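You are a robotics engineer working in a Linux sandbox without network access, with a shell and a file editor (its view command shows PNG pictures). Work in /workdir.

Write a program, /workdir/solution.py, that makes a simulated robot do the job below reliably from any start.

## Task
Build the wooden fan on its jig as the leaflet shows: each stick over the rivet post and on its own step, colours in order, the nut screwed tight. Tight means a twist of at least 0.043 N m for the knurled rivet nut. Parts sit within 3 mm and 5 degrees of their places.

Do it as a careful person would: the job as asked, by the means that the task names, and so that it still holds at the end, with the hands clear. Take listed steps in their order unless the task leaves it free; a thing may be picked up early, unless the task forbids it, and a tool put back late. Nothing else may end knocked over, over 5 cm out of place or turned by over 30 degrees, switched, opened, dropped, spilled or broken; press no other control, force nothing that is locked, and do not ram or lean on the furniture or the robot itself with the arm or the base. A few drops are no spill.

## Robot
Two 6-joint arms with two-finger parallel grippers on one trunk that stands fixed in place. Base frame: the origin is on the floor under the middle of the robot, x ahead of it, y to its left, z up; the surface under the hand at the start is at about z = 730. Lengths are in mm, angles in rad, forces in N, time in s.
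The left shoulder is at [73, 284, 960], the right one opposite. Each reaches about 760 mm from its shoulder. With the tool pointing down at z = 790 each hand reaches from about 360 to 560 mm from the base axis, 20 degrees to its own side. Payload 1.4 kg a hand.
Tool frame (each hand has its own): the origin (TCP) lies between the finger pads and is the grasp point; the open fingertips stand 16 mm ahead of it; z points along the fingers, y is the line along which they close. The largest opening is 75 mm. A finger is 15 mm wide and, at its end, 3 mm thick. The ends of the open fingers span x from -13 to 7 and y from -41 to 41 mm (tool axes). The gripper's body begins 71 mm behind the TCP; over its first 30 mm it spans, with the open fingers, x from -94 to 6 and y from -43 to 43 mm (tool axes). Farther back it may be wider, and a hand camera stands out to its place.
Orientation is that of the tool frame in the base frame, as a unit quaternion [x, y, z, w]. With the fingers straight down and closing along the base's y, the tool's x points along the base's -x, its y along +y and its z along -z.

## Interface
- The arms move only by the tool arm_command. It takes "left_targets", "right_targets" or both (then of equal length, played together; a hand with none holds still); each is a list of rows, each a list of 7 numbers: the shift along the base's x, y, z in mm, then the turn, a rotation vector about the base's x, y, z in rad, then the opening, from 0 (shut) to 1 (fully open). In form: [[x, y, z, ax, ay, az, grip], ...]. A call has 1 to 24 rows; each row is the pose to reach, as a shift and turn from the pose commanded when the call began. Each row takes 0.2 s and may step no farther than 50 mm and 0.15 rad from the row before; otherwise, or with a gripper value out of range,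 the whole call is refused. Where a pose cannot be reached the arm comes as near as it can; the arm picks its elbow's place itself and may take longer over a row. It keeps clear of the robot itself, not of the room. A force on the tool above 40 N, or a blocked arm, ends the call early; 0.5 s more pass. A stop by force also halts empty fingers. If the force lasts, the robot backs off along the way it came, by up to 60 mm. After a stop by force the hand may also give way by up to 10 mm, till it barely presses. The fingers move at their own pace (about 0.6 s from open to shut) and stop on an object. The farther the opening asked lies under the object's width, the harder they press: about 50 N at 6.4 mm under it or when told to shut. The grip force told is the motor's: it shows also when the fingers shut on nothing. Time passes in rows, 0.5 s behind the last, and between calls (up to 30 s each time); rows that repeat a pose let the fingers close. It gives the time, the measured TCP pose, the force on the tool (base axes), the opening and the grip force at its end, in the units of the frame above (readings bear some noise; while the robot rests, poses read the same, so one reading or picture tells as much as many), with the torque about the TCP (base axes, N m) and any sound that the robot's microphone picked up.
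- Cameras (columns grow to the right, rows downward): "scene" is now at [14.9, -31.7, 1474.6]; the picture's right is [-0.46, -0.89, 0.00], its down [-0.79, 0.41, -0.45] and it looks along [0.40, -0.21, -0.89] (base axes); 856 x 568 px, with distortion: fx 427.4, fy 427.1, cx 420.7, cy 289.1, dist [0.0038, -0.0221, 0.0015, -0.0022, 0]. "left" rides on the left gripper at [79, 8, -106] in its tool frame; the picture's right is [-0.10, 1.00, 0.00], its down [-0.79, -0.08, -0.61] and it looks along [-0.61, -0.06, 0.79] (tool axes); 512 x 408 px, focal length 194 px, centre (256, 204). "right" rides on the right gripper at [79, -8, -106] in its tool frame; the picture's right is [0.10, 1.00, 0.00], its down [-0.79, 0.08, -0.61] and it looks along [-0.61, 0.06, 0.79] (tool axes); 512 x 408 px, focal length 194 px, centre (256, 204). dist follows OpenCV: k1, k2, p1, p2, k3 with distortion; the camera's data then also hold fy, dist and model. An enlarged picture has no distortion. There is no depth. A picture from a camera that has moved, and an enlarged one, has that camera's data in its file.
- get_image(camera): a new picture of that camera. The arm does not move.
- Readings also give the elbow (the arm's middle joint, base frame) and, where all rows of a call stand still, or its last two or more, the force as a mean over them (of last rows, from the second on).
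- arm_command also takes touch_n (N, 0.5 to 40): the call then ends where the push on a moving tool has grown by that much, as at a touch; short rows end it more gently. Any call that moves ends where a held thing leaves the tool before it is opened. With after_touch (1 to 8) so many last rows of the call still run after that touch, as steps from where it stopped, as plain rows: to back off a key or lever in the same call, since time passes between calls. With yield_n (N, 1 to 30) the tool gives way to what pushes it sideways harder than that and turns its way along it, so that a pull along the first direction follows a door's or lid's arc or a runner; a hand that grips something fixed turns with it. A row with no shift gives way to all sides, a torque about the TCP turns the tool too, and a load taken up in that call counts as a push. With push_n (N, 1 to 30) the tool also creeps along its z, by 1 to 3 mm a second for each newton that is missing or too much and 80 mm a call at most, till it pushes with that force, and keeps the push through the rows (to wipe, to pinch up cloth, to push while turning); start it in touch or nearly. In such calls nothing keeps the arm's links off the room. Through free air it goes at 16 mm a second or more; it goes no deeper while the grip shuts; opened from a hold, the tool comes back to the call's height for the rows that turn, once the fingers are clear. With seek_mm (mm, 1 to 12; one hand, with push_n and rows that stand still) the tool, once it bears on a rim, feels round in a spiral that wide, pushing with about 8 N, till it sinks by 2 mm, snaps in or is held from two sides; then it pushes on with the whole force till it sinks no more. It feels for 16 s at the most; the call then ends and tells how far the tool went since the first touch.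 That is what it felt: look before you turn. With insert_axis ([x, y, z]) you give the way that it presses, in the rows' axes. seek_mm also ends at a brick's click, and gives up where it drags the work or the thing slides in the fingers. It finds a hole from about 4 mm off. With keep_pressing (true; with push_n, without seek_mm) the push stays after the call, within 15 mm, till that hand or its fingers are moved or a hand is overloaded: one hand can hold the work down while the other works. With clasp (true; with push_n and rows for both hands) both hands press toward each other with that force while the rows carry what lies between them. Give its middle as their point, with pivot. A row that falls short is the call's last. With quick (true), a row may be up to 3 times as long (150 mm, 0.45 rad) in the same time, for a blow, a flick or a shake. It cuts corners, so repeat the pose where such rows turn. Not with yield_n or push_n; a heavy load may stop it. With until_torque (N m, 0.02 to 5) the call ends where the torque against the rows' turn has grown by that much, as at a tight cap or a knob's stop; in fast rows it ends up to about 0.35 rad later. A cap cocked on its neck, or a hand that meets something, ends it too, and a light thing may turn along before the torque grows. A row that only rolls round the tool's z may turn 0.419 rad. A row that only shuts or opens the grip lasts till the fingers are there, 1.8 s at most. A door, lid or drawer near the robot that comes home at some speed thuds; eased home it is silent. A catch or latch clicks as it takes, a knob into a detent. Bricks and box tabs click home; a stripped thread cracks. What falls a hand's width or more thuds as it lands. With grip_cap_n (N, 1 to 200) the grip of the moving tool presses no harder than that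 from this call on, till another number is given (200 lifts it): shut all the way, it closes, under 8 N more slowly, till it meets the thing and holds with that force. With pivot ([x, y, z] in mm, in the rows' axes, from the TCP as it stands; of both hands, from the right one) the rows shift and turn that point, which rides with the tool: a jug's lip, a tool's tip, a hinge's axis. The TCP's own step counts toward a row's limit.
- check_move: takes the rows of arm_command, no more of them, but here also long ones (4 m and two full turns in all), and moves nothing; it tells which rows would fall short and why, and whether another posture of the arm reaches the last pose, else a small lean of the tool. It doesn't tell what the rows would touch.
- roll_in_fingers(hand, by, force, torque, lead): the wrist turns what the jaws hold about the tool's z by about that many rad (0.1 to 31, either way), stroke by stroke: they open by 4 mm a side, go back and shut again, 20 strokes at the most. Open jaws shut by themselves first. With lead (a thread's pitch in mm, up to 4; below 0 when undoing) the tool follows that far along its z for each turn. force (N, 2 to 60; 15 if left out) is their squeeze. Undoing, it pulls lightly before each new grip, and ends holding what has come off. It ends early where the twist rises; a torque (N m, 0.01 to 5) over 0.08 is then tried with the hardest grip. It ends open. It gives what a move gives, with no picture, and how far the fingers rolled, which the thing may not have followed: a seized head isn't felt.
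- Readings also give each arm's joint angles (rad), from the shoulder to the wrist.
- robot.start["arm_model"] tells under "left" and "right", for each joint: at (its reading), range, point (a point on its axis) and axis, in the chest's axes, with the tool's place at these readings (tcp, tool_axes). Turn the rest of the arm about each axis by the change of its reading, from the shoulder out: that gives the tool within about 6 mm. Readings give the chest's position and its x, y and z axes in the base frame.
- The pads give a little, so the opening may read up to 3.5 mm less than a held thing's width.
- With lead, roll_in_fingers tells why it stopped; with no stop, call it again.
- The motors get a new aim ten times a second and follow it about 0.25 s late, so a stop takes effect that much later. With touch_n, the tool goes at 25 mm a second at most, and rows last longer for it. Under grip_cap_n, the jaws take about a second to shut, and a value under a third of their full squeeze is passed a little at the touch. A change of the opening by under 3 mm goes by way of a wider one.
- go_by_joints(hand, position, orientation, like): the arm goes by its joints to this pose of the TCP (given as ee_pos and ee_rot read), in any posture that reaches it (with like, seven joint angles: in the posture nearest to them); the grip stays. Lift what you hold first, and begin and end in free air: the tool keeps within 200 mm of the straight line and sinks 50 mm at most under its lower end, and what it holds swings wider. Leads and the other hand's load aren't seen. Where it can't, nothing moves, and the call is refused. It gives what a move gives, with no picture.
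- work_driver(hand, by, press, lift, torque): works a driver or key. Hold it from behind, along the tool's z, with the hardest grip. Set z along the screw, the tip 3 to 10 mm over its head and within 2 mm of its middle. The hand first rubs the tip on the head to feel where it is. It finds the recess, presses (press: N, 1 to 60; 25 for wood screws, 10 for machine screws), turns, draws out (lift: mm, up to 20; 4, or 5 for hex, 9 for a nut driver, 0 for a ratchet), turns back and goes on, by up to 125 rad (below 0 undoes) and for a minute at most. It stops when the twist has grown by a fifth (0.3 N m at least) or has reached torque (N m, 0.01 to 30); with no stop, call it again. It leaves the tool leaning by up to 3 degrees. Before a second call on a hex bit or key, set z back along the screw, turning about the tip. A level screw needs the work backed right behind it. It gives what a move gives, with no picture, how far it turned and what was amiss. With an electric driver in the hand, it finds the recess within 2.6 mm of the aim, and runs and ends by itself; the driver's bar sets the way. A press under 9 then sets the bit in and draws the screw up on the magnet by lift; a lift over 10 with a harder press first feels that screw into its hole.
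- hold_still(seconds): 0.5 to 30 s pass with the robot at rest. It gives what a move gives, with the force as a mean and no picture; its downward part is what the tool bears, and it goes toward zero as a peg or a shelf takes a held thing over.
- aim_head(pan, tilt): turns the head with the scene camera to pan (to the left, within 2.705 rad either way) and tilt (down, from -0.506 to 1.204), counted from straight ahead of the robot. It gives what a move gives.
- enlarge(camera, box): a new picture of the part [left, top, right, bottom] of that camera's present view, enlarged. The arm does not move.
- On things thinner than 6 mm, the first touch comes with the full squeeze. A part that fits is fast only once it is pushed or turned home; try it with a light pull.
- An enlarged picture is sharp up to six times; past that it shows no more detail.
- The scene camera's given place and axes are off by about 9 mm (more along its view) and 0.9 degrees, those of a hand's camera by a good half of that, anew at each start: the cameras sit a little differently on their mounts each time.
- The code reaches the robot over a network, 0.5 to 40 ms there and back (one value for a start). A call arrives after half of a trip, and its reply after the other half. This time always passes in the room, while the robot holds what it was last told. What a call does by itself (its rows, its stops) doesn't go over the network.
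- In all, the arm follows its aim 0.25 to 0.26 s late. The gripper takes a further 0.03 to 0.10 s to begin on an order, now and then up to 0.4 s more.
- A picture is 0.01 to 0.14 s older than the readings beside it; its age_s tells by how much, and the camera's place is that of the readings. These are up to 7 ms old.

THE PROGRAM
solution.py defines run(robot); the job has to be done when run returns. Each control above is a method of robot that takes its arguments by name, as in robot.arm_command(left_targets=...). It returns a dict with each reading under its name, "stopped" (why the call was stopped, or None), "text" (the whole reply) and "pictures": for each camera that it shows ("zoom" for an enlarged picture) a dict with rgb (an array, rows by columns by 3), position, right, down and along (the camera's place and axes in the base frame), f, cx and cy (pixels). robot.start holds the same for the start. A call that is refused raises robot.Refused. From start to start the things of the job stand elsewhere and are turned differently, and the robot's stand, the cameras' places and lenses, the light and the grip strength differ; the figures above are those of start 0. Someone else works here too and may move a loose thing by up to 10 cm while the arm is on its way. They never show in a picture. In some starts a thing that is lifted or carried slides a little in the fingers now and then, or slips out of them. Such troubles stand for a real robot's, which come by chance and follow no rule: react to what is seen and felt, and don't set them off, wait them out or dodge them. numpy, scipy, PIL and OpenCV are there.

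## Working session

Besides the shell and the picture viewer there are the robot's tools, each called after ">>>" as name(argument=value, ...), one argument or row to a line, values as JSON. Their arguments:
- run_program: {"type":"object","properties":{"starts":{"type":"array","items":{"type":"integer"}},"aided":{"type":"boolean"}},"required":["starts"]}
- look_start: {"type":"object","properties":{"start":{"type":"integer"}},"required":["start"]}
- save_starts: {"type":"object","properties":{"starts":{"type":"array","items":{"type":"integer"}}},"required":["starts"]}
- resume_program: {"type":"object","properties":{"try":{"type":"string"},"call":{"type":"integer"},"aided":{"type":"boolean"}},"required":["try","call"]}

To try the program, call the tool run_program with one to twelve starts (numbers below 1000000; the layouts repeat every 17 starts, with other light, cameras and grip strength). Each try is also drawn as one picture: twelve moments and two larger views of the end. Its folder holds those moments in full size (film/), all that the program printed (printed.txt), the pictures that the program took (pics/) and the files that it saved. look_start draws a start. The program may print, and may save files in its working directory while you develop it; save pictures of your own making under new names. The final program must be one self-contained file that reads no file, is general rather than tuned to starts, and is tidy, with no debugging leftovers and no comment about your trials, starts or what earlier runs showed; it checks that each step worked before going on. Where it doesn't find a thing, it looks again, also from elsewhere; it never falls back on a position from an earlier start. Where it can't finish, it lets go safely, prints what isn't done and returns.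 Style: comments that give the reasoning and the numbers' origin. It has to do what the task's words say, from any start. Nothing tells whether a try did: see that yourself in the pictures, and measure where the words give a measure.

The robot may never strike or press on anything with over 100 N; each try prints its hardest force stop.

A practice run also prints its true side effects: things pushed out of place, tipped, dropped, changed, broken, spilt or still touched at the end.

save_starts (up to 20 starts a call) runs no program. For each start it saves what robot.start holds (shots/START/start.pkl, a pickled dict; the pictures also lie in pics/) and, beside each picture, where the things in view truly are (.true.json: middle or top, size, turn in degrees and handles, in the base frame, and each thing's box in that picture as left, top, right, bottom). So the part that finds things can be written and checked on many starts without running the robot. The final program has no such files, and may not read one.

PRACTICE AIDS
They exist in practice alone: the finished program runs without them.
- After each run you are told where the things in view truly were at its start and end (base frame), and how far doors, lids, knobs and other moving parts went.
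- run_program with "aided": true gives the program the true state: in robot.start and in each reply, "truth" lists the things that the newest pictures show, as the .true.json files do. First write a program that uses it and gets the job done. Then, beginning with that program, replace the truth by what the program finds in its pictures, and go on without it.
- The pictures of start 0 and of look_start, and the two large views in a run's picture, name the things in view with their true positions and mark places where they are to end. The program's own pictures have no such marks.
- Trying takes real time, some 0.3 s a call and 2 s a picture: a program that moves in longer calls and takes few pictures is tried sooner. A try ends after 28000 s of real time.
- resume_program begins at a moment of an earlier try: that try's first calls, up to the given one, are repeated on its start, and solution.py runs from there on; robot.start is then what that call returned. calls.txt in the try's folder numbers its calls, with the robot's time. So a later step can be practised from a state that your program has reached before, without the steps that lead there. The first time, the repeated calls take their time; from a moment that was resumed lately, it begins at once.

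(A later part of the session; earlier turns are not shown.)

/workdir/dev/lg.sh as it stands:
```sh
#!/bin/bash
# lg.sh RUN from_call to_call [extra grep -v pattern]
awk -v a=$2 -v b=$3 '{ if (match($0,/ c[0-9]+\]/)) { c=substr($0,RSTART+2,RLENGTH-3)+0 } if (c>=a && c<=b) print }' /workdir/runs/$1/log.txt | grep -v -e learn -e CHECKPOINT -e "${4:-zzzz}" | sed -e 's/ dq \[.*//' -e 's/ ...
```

```bash
cd /workdir && python3 - <<'E'
import cv2, numpy as np
ims=[cv2.imread(f'runs/036_start{s}/film.png') for s in (205,210,211,213,214,215,216,217,218,219,220)]
print(ims[0].shape)
E
for r in 034_start172 035_start187 035_start194 035_start197; do echo == $r; grep -n "drag\|truth" runs/$r/log.txt | grep -B1 -A2 drag | cut -c1-200; done
```

```text
(1000, 1280, 3)
== 034_start172
599:[ 307.2 c257]   truth [('orange fa', [394.0, -319.0, 749.0], -82.0, 0), ('orange fa', [405.0, 274.0, 749.0], -90.0, 0)]
627:[ 307.2 c269] drag right orange  
635:[ 327.1 c277]   truth [('orange fa', [394.0, -319.0, 749.0], -82.0, 0), ('orange fa', [405.0, 274.0, 749.0], -90.0, 0)]
680:[ 354.3 c304]   truth [('orange fa', [505.0, -67.0, 758.0], -3.0, 10), ('orange fa', [405.0, 274.0, 749.0], -90.0, 0)]
== 035_start187
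649:[ 264.8 c222]   truth [('red fan s', [347.0, 74.0, 749.0], -90.0, 0), ('red fan s', [390.0, -390.0, 767.0], -61.0, 10)]
724:[ 297.5 c251] drag right red  
732:[ 314.0 c259]   truth [('red fan s', [347.0, 74.0, 749.0], -90.0, 0), ('red fan s', [389.0, -390.0, 767.0], -61.0, 10)]
803:[ 351.4 c292]   truth [('red fan s', [347.0, 74.0, 749.0], -90.0, 0), ('red fan s', [389.0, -389.0, 767.0], -61.0, 10)]
859:[ 351.4 c304] drag right red  
867:[ 373.2 c312]   truth [('red fan s', [347.0, 74.0, 749.0], -90.0, 0), ('red fan s', [389.0, -389.0, 767.0], -61.0, 10)]
973:[ 451.4 c364]   truth [('orange fa', [318.0, -530.0, 749.0], -86.0, 0), ('orange fa', [282.0, -208.0, 740.0], -77.0, 20)]
== 035_start194
970:[ 440.5 c364]   truth [('orange fa', [492.0, -171.0, 765.0], -30.0, 27), ('orange fa', [407.0, 281.0, 749.0], -92.0, 0)]
1029:[ 467.8 c392] drag right orange  
1037:[ 482.7 c400]   truth [('orange fa', [493.0, -171.0, 765.0], -28.0, 27), ('orange fa', [407.0, 281.0, 749.0], -92.0, 0)]
1089:[ 506.8 c426]   truth [('orange fa', [484.0, -183.0, 763.0], -67.0, 21), ('orange fa', [407.0, 281.0, 749.0], -92.0, 0)]
== 035_start197
408:[ 306.6 c301]   truth [('pearl was', [355.0, 230.0, 750.0], -90.0, 0), ('pearl was', [372.0, -435.0, 742.0], -125.0, 180)]
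662:[ 489.7 c428] drag left red  
```

View /workdir/runs/036_start210/film.png

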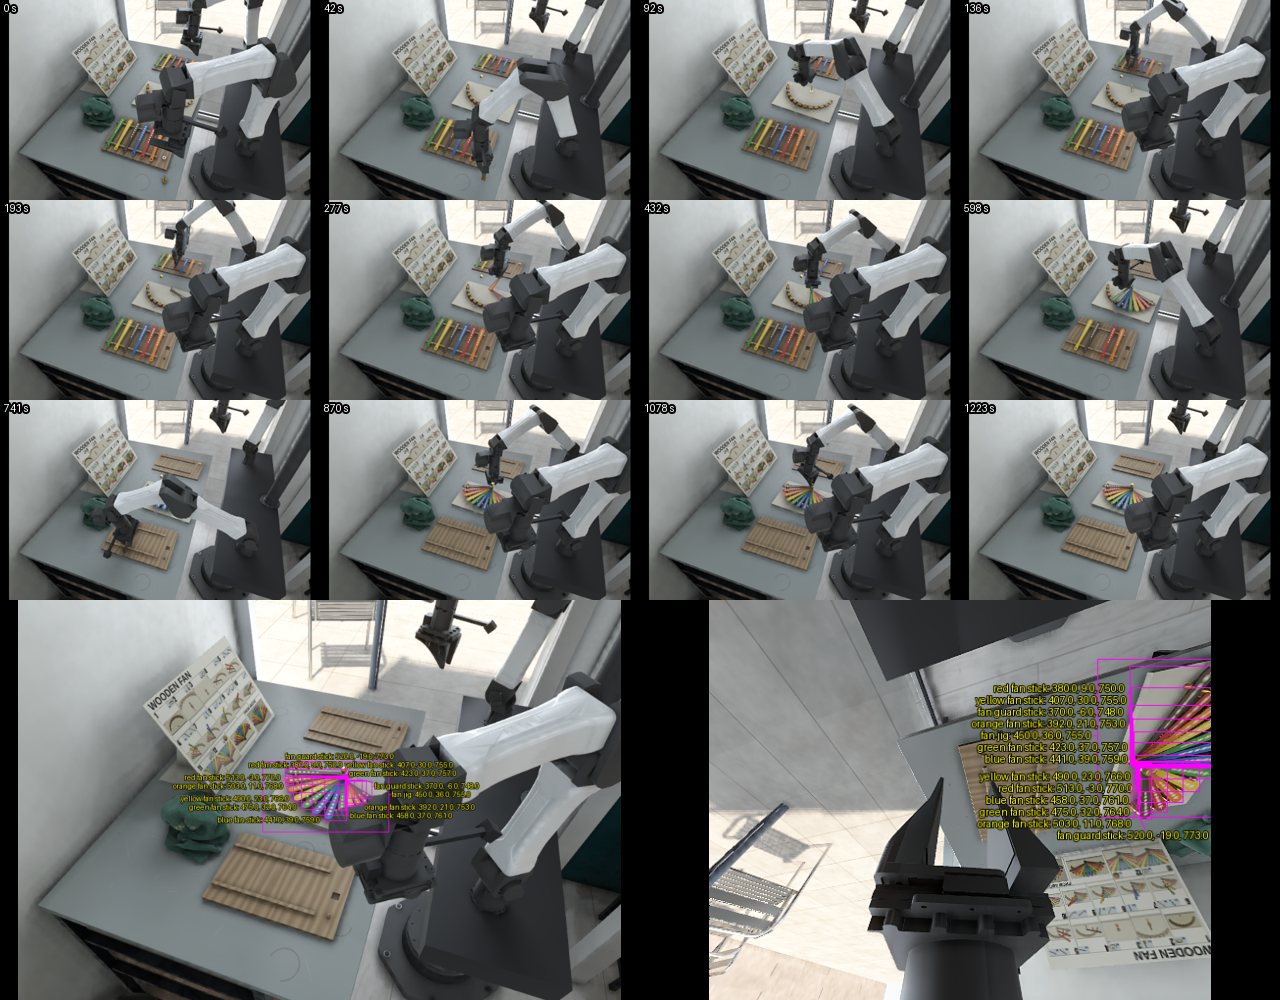

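```bash
cd /workdir && for s in 205 210 211 213 214 215 216 217 218 219 220; do echo == $s; grep -h "TROUBLE\|left the tool" runs/036_start$s/log.txt | cut -c1-150; done; cat runs/036_start*/log.txt | grep PLAN | awk '{for(i=1;i<=NF;i++) if($i=="PLAN") print $(i+2), $(i+3)}' | sort -rn | head -30 | tr '\n' ';'
```

```text
== 205
== 210
[1114.8 c652] CALL arm_command {} right joints allow a turn about the tool's z of: [1.571, -2.443] | stopped in row 21 (right hand): the held thing le
[1114.8 c652] TROUBLE the right arm fell short: stopped in row 21 (right hand): the held thing left the tool; the commanded pose is now the measured o
[1153.8 c673] CALL arm_command {} right joints allow a turn about the tool's z of: [1.92, -2.094] | stopped in row 17 (right hand): the held thing lef
[1153.8 c673] TROUBLE the right arm fell short: stopped in row 17 (right hand): the held thing left the tool; the commanded pose is now the measured o
== 211
== 213
== 214
[ 151.0 c136] TROUBLE the washer is not where it was
[ 552.9 c390] TROUBLE the blue is not seen in the fingers
[ 558.0 c396] TROUBLE the blue is not seen in the fingers
[ 563.3 c402] TROUBLE the blue is not seen in the fingers
[ 780.6 c519] CALL arm_command {} right joints allow a turn about the tool's z of: [0.0, -4.189] | stopped in row 1 (right hand): the held thing left 
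[ 780.6 c519] TROUBLE the right arm fell short: stopped in row 1 (right hand): the held thing left the tool; the commanded pose is now the measured on
== 215
[ 494.2 c398] TROUBLE the blue does not go in
== 216
[ 102.4 c120] TROUBLE the jig is not where it was
== 217
[ 146.6 c122] TROUBLE the washer is not where it was
== 218
== 219
[  77.5 c104] TROUBLE the post is not seen in the fingers
[  79.1 c105] CALL arm_command {'grip_cap_n': 200} right joints allow a turn about the tool's z of: [2.269, -1.92] | stopped in row 1 (right hand): th
[  79.1 c105] TROUBLE the right arm fell short: stopped in row 1 (right hand): the held thing left the tool; the commanded pose is now the measured on
[ 225.3 c202] CALL arm_command {} right joints allow a turn about the tool's z of: [0.349, -3.84] | heard: thud | stopped in row 9 (right hand): the h
[ 225.3 c202] TROUBLE the right arm fell short: stopped in row 9 (right hand): the held thing left the tool; the commanded pose is now the measured on
[ 355.7 c290] TROUBLE the fingers do not get down to the orange
== 220
82.1 yellow;81.5 yellow;26.8 nut;19.7 green;19.6 green;19.4 green;17.3 guard;14.6 green;14.5 green;13.8 green;13.4 orange;13.0 yellow;13.0 green;12.9 green;12.7 green;12.6 yellow;12.3 guard;12.1 yellow;12.1 green;12.0 blue;11.8 yellow;11.5 blue;11.2 green;10.9 red;10.8 red;10.7 orange;10.5 green;10.2 guard;10.2 green;9.8 green;
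```

```bash
cd /workdir && dev/lg.sh 036_start214 376 445 | cut -c1-140 | grep -v "SEARCHED"; echo; dev/lg.sh 036_start215 360 420 | cut -c1-140
```

```text
[c376] sink miss(read) [ 0.19 -0.5 0.29 0.14 -0.22 0.17] F [0.1, -1.8, 2.7]
[c376] let_go left jig
[c377] fingers 19.0 -> 19.3 0.1
[c379] fit288 jig q=0.94 n=417 r=7 [ 1.12 -0.18 2.65 -0.1 -0.15 0.07]
[c380] fit289 STICK q=0.81 n=179 r=4 [-0.6 -1.04 -0.01 -0.01 -0.47 0.22]
[c380] OFFSET blue [-0.6 -1.04 -0.01 -0.01 -0.47 0.22] 18.5
[c380] PLAN 8 1.1 blue [ 431.57 -364.78 750.39] right [0. 0. 0.] [ 0. 0. 20.7] -6 True
[c381] pick right blue 
[c383] fit290 STICK q=1.00 n=283 r=18 [ 1.47 2.52 0.89 0.4 -0.15 -0.3 ]
[c384] settle miss(read) [-0.22 -0.7 0.1 0.02 0.2 -0.05]
[c385] fit291 STICK q=0.99 n=269 r=7 [ 0.38 0.72 -0.71 0.06 0.04 0.05]
[c386] fingers 0 -> 10.6 59.0
[c387] arrive right 
[c389] fit292 jig q=0.93 n=388 r=17 [-1.27 0.33 0.14 -0.43 0.2 -0.2 ]
[c390] fit293 STICK q=0.29 n=195 r=3 [-2.06 0.27 -0.78 0.1 0.11 0.09]
[c390] fit294 STICK q=0.31 n=190 r=12 [-12.09 1.31 -1.3 0.44 0.24 0.14]
[c390] fit295 STICK q=0.36 n=150 r=12 [10.19 -0.01 3.94 0.97 3.36 -0.53]
[c390] fit296 STICK q=0.41 n=156 r=12 [ 7.81 -0.15 6.27 0.37 2.83 0.58]
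[c390] fit297 STICK q=0.39 n=174 r=12 [ 7.34 -0.12 4.47 0.37 1.88 -0.83]
[c390] fit298 STICK q=0.47 n=177 r=12 [ 5.49 0.05 4.85 0.1 3.08 -1.95]
[c390] fit299 STICK q=0.50 n=171 r=12 [ 5.24 0.11 2.1 -0.64 2.15 -2.04]
[c390] fit300 STICK q=0.54 n=174 r=12 [ 3.83 0.17 0.21 -2.21 1.07 -1.34]
[c390] TROUBLE the blue is not seen in the fingers
[c390] withdraw
[c391] fingers 0 -> 10.5 59.1
[c393] CALL go_by_joints {'hand': 'right', 'position': [465.7, -131.9, 857.1], 'orientation': [0.1, 0.994, 0.013, -0.036], 'like': [0.323, 0
[c393] arrive right 
[c395] fit301 jig q=0.93 n=387 r=13 [ 1.01 -2.48 -0.54 -0.16 -0.08 -0.15]
[c396] fit302 STICK q=0.29 n=185 r=3 [ 2.7 -0.14 0.46 0.18 1.18 0.49]
[c396] fit303 STICK q=0.30 n=172 r=12 [-8.53 1.63 0.85 0.25 -2.39 -1.22]
[c396] fit304 STICK q=0.39 n=150 r=12 [9.73 0.02 3.47 0.37 2.16 0.59]
[c396] fit305 STICK q=0.43 n=166 r=12 [ 8.56 -0.05 3.58 0.83 2.95 -0.6 ]
[c396] fit306 STICK q=0.45 n=170 r=12 [ 6.97 0.01 3.82 0.5 2.68 -1.8 ]
[c396] fit307 STICK q=0.50 n=174 r=12 [ 4.98 0.1 4.49 -0.06 1.01 -1.59]
[c396] fit308 STICK q=0.52 n=180 r=12 [ 3.46 0.04 3.34 -0.54 1.42 -0.65]
[c396] fit309 STICK q=0.48 n=178 r=12 [ 2.27 0.08 1.34 -2.32 0.67 0.33]
[c396] TROUBLE the blue is not seen in the fingers
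[c396] withdraw
[c397] fingers 0 -> 10.5 59.0
[c399] CALL go_by_joints {'hand': 'right', 'position': [468.6, -134.3, 856.2], 'orientation': [0.1, 0.994, 0.011, -0.031], 'like': [0.318, 0
[c399] arrive right 
[c401] fit310 jig q=0.94 n=384 r=12 [ 0.19 0.09 0.21 -0.07 0. -0.05]
[c402] fit311 STICK q=0.32 n=189 r=3 [ 2.11 0.34 1.16 0.25 0.49 -0.45]
[c402] fit312 STICK q=0.53 n=137 r=12 [ 9.43 0.24 5.25 2.08 1.02 -2.43]
[c402] fit313 STICK q=0.52 n=143 r=12 [ 8.84 0.14 4.7 1.51 1.67 -2.17]
[c402] fit314 STICK q=0.49 n=160 r=12 [ 7.85 -0. 4.31 0.91 3.07 -0.67]
[c402] fit315 STICK q=0.53 n=161 r=12 [ 6.77 -0.01 3.54 -0.19 0.59 -1.29]
[c402] fit316 STICK q=0.53 n=178 r=12 [ 4.11 0.04 5.52 -0.02 2.02 -0.6 ]
[c402] fit317 STICK q=0.56 n=182 r=12 [ 2.86 0.01 3.92 -0.98 0.88 0.1 ]
[c402] fit318 STICK q=0.55 n=174 r=12 [ 2.06 0.04 1.43 -1.71 0.9 0.88]
[c402] TROUBLE the blue is not seen in the fingers
[c402] withdraw
[c403] fingers 0 -> 10.5 59.3
[c405] CALL go_by_joints {'hand': 'right', 'position': [468.0, -134.6, 855.8], 'orientation': [0.1, 0.994, 0.007, -0.036], 'like': [0.319, 0
[c405] put_aside right
[c405] lay_down right 
[c408] make_up [4.41 1.57 2.71] -> [ 3.8 1.57 -1.06]
[c408] settle miss(read) [ 3.8 1.57 -1.06 0.59 -0.74 -0.38]
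[c409] sink miss(read) [ 4.4 1.89 4.19 0.65 -0.83 -0.06] F [-0.3, -2.4, 8.3]
[c409] let_go right 
[c410] fingers 19.0 -> 18.3 0.1
[c411] PLAN 8 1.0 blue [ 300.16 -157.27 732.2 ] right [0. 0. 0.] [ 0. 0. 20.7] -6 True
[c411] pick right blue 
[c413] fit319 STICK q=0.99 n=241 r=20 [ 5.48 2.3 0.89 -0.08 -0.18 -1.06]
[c414] settle miss(read) [-1.62 -0.93 -2.08 -0.16 0.57 -0.07]
[c415] fit320 STICK q=0.96 n=268 r=7 [-0.68 0.84 -0.22 0.01 0.01 0.11]
[c416] settle miss(read) [-0.66 -0.71 -1.61 0.03 0.42 0.06]
[c417] fit321 STICK q=0.96 n=271 r=5 [ 0.28 -0.09 0.06 0. -0. 0.06]
[c418] settle miss(read) [-1.4 0.17 -1.65 0.08 0. 0.14]
[c419] fit322 STICK q=0.96 n=271 r=5 [-0.04 -0.03 -0.07 0. 0.02 0.06]
[c420] settle miss(read) [-1.31 0.2 -1.23 -0.23 0.18 0.09]
[c421] fit323 STICK q=0.95 n=271 r=5 [ 0.01 -0.07 -0.09 -0. -0. 0. ]
[c422] sink miss(read) [-1.51 0.07 3.06 -0.23 0.18 0.09] F [-0.5, -0.9, 8.0]
[c423] fingers 0 -> 10.9 18.8
[c424] fingers 0 -> 10.6 51.8
[c425] arrive right 
[c427] fit324 jig q=0.94 n=383 r=17 [-0.67 -0.25 0.06 -0.27 0.13 -0.35]
[c428] fit325 STICK q=0.92 n=191 r=3 [-0.38 0.35 -0.19 0.02 0.07 -0.51]
[c428] in hand [33.89 0.31 14.48 0.3 -0.05 0.52] 10.6
[c429] fit326 other q=1.00 n=28 r=2 [ 0.66 -0.5 0.01 0.01 0.01 -0. ]
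[c429] post [ 0.66 -0.5 ] 1.0 28
[c429] engage right 
[c430] settle miss(read) [ 0.52 -0.06 -0.37 0.23 -0.36 -0.2 ]
[c431] fit327 jig q=0.98 n=361 r=7 [-1.62 1.48 -0.16 0.03 0.11 0.33]
[c431] MISS [ 2.11 -1.4 -0.39 0.15 -0.45 -0.57]
[c432] settle miss(read) [-0.34 -0.45 -0.23 0.29 -0.12 -0.21]
[c433] fit328 jig q=0.97 n=356 r=5 [-0.08 -0.07 0. -0.04 0.02 0.07]
[c433] MISS [-0.24 -0.21 -0.28 0.33 -0.14 -0.28]
[c434] sink miss(read) [-0.64 -0.49 -0.26 0.22 0.1 -0.05] F [-1.1, -0.4, 1.1]
[c435] fit329 jig q=0.95 n=351 r=6 [-0.15 0.03 -0.08 -0.04 -0.02 -0.06]
[c435] MISS [ -0.55 -0.46 -10.11 0.25 0.13 0.02]
[c436] fit330 STICK q=0.93 n=188 r=3 [ 0.03 0.06 -0.04 0.13 -0.03 -0.09]
[c436] in hand [33.87 0.37 14.52 0.16 -0.06 0.61] 10.6
[c436] MISS [ -0.52 -0.39 -10.16 0.39 0.1 -0.07]
[c437] sink miss(read) [-0.02 -0.23 0.69 0.38 -0.01 0.04] F [-0.3, 0.4, 0.9]
[c437] let_go right jig
[c438] fingers 19.0 -> 18.6 0.1
[c440] fit331 jig q=0.98 n=382 r=7 [-0.09 -0.09 0.98 -0.12 0.04 -0.06]
[c441] fit332 STICK q=0.94 n=241 r=4 [-0.35 -0.36 1.16 0.02 -0.01 0.08]
[c441] OFFSET blue [-0.35 -0.36 1.16 0.02 -0.01 0.08] 20.7
[c441] PLAN 7 12.9 green [619.49 250.37 749.94] left [ 9.98 -7.98 -0.7 ] [315.16 -58.33 732.2 ] -80 False
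[c442] pick left green 
[c444] fit333 STICK q=0.99 n=283 r=16 [ 3.38 -1.68 -0.94 -0.22 -0.29 -0.45]
[c445] settle miss(read) [-0.86 -0.78 1.03 0.06 -0.01 -0.37]

[c361] fit364 jig q=0.94 n=389 r=14 [ 0.74 -0.25 0.54 -0.1 0.01 -0.05]
[c362] fit365 STICK q=0.93 n=198 r=3 [ 0.04 0.01 -0.02 -0.03 0.02 -0.03]
[c362] in hand [ 34.38 -0.11 6.25 -14.81 8.53 1.18] 10.5
[c363] settle miss(read) [ 1.02 -0.15 1.52 0. -0.14 0.18]
[c364] fit366 jig q=0.94 n=355 r=7 [-0.98 0.18 0.09 0.05 0.02 0.07]
[c364] MISS [ 2.05 -0.37 1.3 -0.04 -0.17 0.11]
[c365] settle miss(read) [ 0.86 -0.47 1.7 -0.03 -0.19 -0.01]
[c366] fit367 jig q=0.94 n=356 r=5 [ 0.16 0.08 -0.27 -0. 0.01 0.03]
[c366] MISS [ 0.72 -0.56 1.86 -0.03 -0.2 -0.04]
[c367] settle miss(read) [-0.9 -0.34 1.45 0.12 0.12 -0.29]
[c368] fit368 jig q=0.95 n=353 r=5 [ 0.09 0.04 -0.06 0.01 -0. 0.03]
[c368] MISS [-1.03 -0.19 1.57 0.11 0.12 -0.32]
[c369] settle miss(read) [-0.97 -0.28 1.04 -0.04 -0.1 -0.08]
[c370] fit369 jig q=0.94 n=352 r=5 [ 0.03 -0.32 -0.1 -0.09 0.01 0.07]
[c370] MISS [-1. 0.01 1.07 0.05 -0.11 -0.15]
[c371] sink miss(read) [-0.71 -4.57 12.23 -1.23 -0.01 -0.22] F [0.0, -0.8, 6.5]
[c372] fit370 jig q=0.97 n=347 r=6 [ 0.05 0.43 -0.52 0.12 -0.05 -0.02]
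[c372] MISS [-1.64 -4.89 2.8 -1.36 0.03 -0.2 ]
[c373] fit371 STICK q=0.93 n=199 r=3 [ 0.01 0.01 0.11 0.32 0.13 -0.02]
[c373] in hand [ 34.35 -0.13 6.15 -15.13 8.67 1.2 ] 10.5
[c373] MISS [-1.62 -4.88 2.9 -1.03 0.17 -0.21]
[c373] arrive left 
[c375] fit372 jig q=0.94 n=387 r=14 [ 0.98 0.26 0.69 -0.05 -0.03 -0.14]
[c376] fit373 STICK q=0.90 n=200 r=3 [-0.05 0.03 0.02 0.13 0.01 -0.05]
[c376] in hand [ 34.39 -0.11 6.11 -15.26 8.68 1.26] 10.5
[c377] settle miss(read) [ 0.12 -0.25 1.4 -0.13 -0.12 -0.16]
[c378] fit374 jig q=0.95 n=356 r=7 [-0.79 -0.08 -0.32 0.03 0.01 0.09]
[c378] MISS [ 0.94 -0.04 1.61 -0.15 -0.14 -0.26]
[c379] settle miss(read) [ 0.15 0.21 0.76 0.08 -0.12 0.1 ]
[c380] fit375 jig q=0.94 n=354 r=5 [-0.14 -0.11 0.12 -0.02 -0.01 0.03]
[c380] MISS [ 0.32 0.26 0.57 0.1 -0.1 0.07]
[c381] sink miss(read) [ 0.28 -4.56 11.76 -1.44 0.33 -0.04] F [0.2, 0.7, 5.1]
[c382] fit376 jig q=0.95 n=346 r=6 [-0.22 -0.19 -0.9 0.08 0.03 0.08]
[c382] MISS [ 0.5 -3.65 2.92 -1.52 0.3 -0.12]
[c383] fit377 STICK q=0.93 n=198 r=3 [-0.01 0.03 0.16 0.2 0.21 -0. ]
[c383] in hand [ 34.38 -0.13 5.95 -15.46 8.89 1.24] 10.5
[c383] MISS [ 0.48 -3.61 3.08 -1.32 0.51 -0.12]
[c383] arrive left 
[c385] fit378 jig q=0.94 n=379 r=14 [ 0.75 0.63 0.54 -0.03 -0.12 -0.18]
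[c386] fit379 STICK q=0.91 n=199 r=3 [-0.11 0.06 0.16 0.11 0.07 -0.06]
[c386] in hand [ 34.47 -0.11 5.77 -15.57 8.96 1.3 ] 10.5
[c387] settle miss(read) [ 0.47 0.67 0.8 0.27 0.12 -0.1 ]
[c388] fit380 jig q=0.94 n=351 r=7 [-0.76 -0.17 0.14 0.01 0.03 -0.04]
[c388] MISS [ 1.18 0.99 0.66 0.27 0.06 -0.06]
[c389] settle miss(read) [-0.61 0.06 0.69 0.18 -0.21 -0.27]
[c390] fit381 jig q=0.93 n=352 r=5 [ 0.46 0.2 -0.07 0.02 -0.05 0.09]
[c390] MISS [-1.01 0.06 0.63 0.16 -0.16 -0.37]
[c391] settle miss(read) [-0.17 -0.33 0.37 0. 0.12 0.06]
[c392] fit382 jig q=0.93 n=353 r=5 [-0.14 -0.3 -0.21 -0.05 0.07 0.03]
[c392] MISS [-0.11 -0.1 0.66 0.05 0.05 0.03]
[c393] sink miss(read) [-0.28 -6.47 12.26 -1.71 0.35 -0.08] F [0.1, -1.7, 6.3]
[c394] fit383 jig q=0.94 n=339 r=6 [-0.19 -0.22 -0.56 0.16 0.01 0.1 ]
[c394] MISS [-0.29 -7.26 3.12 -1.87 0.34 -0.18]
[c395] fit384 STICK q=0.93 n=196 r=3 [ 0.04 0. 0.1 0.14 0.23 -0.08]
[c395] in hand [ 34.42 -0.14 5.68 -15.71 9.21 1.35] 10.5
[c395] MISS [-0.25 -7.26 3.22 -1.73 0.58 -0.26]
[c395] arrive left 
[c397] fit385 jig q=0.95 n=385 r=14 [ 0.67 -0.3 0.65 -0.04 -0.05 -0.09]
[c398] fit386 STICK q=0.93 n=195 r=3 [-0.07 0.05 0.13 0.13 0.09 -0.03]
[c398] in hand [ 34.47 -0.13 5.53 -15.85 9.3 1.37] 10.5
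[c398] TROUBLE the blue does not go in
[c398] withdraw
[c399] fingers 0 -> 10.5 55.8
[c401] CALL go_by_joints {'hand': 'left', 'position': [309.6, -228.4, 881.1], 'orientation': [-0.016, 0.977, -0.196, 0.082], 'like': [1.049,
[c401] arrive left 
[c403] fit387 jig q=0.93 n=366 r=13 [ 0.87 0.06 1.8 -0.04 -0.17 -0.07]
[c404] fit388 STICK q=0.93 n=200 r=3 [-0.03 0.05 0.1 0.03 0.06 0.01]
[c404] in hand [ 34.48 -0.11 5.41 -15.88 9.37 1.36] 10.5
[c405] fit389 other q=0.71 n=35 r=2 [-1.45 -2.68 -0. 0.04 -0.02 -0. ]
[c405] post [-1.45 -2.68] 0.71 35
[c405] engage left 
[c406] settle miss(read) [ 0.31 0.04 1.02 -0.13 -0.09 0.05]
[c407] fit390 jig q=0.95 n=359 r=7 [-1.41 0.13 -1.83 0.07 0.15 0.09]
[c407] MISS [ 1.65 -0.09 3. -0.19 -0.28 -0.04]
[c408] settle miss(read) [-0.77 0.72 0.92 -0.08 -0.06 -0.06]
[c409] fit391 jig q=0.95 n=348 r=5 [ 0.1 0.05 -0.25 0.01 -0.02 0.06]
[c409] MISS [-0.85 0.7 1.13 -0.09 -0.05 -0.12]
[c410] settle miss(read) [-0.48 -0.36 0.14 -0.1 0.07 -0.02]
[c411] fit392 jig q=0.94 n=347 r=5 [-0.11 -0.1 0.05 0. -0.04 -0.06]
[c411] MISS [-0.35 -0.26 0.13 -0.1 0.11 0.04]
[c412] sink miss(read) [-0.65 0.91 -0.62 0.14 0.24 0.04] F [-1.0, 0.3, 1.5]
[c413] fit393 jig q=0.94 n=320 r=6 [-0.38 0.11 0.22 -0.03 -0. -0.06]
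[c413] MISS [ -0.31 0.8 -10.73 0.18 0.24 0.1 ]
[c414] fit394 STICK q=0.89 n=199 r=3 [-0.22 0.21 0.44 0.15 0.16 -0.14]
[c414] in hand [ 34.63 -0.03 4.9 -16.02 9.54 1.49] 10.5
[c414] MISS [ -0.54 1. -10.29 0.32 0.4 -0.04]
[c415] sink miss(read) [0.27 1.77 2.48 0.43 0.08 0.23] F [-0.3, 0.9, 3.6]
[c415] let_go left jig
[c416] fingers 19.0 -> 18.7 0.8
[c418] fit395 jig q=0.95 n=382 r=7 [ 0.28 -0.6 2.62 -0.15 -0.17 -0.17]
[c419] fit396 STICK q=0.88 n=170 r=4 [-0.49 0.04 0.02 -0.04 -0.14 -0.2 ]
[c419] OFFSET blue [-0.49 0.04 0.02 -0.04 -0.14 -0.2 ] 18.5
[c419] PLAN 8 0.5 blue [ 325.52 -476.85 750.66] right [0. 0. 0.] [ 0. 0. 20.7] -6 True
```

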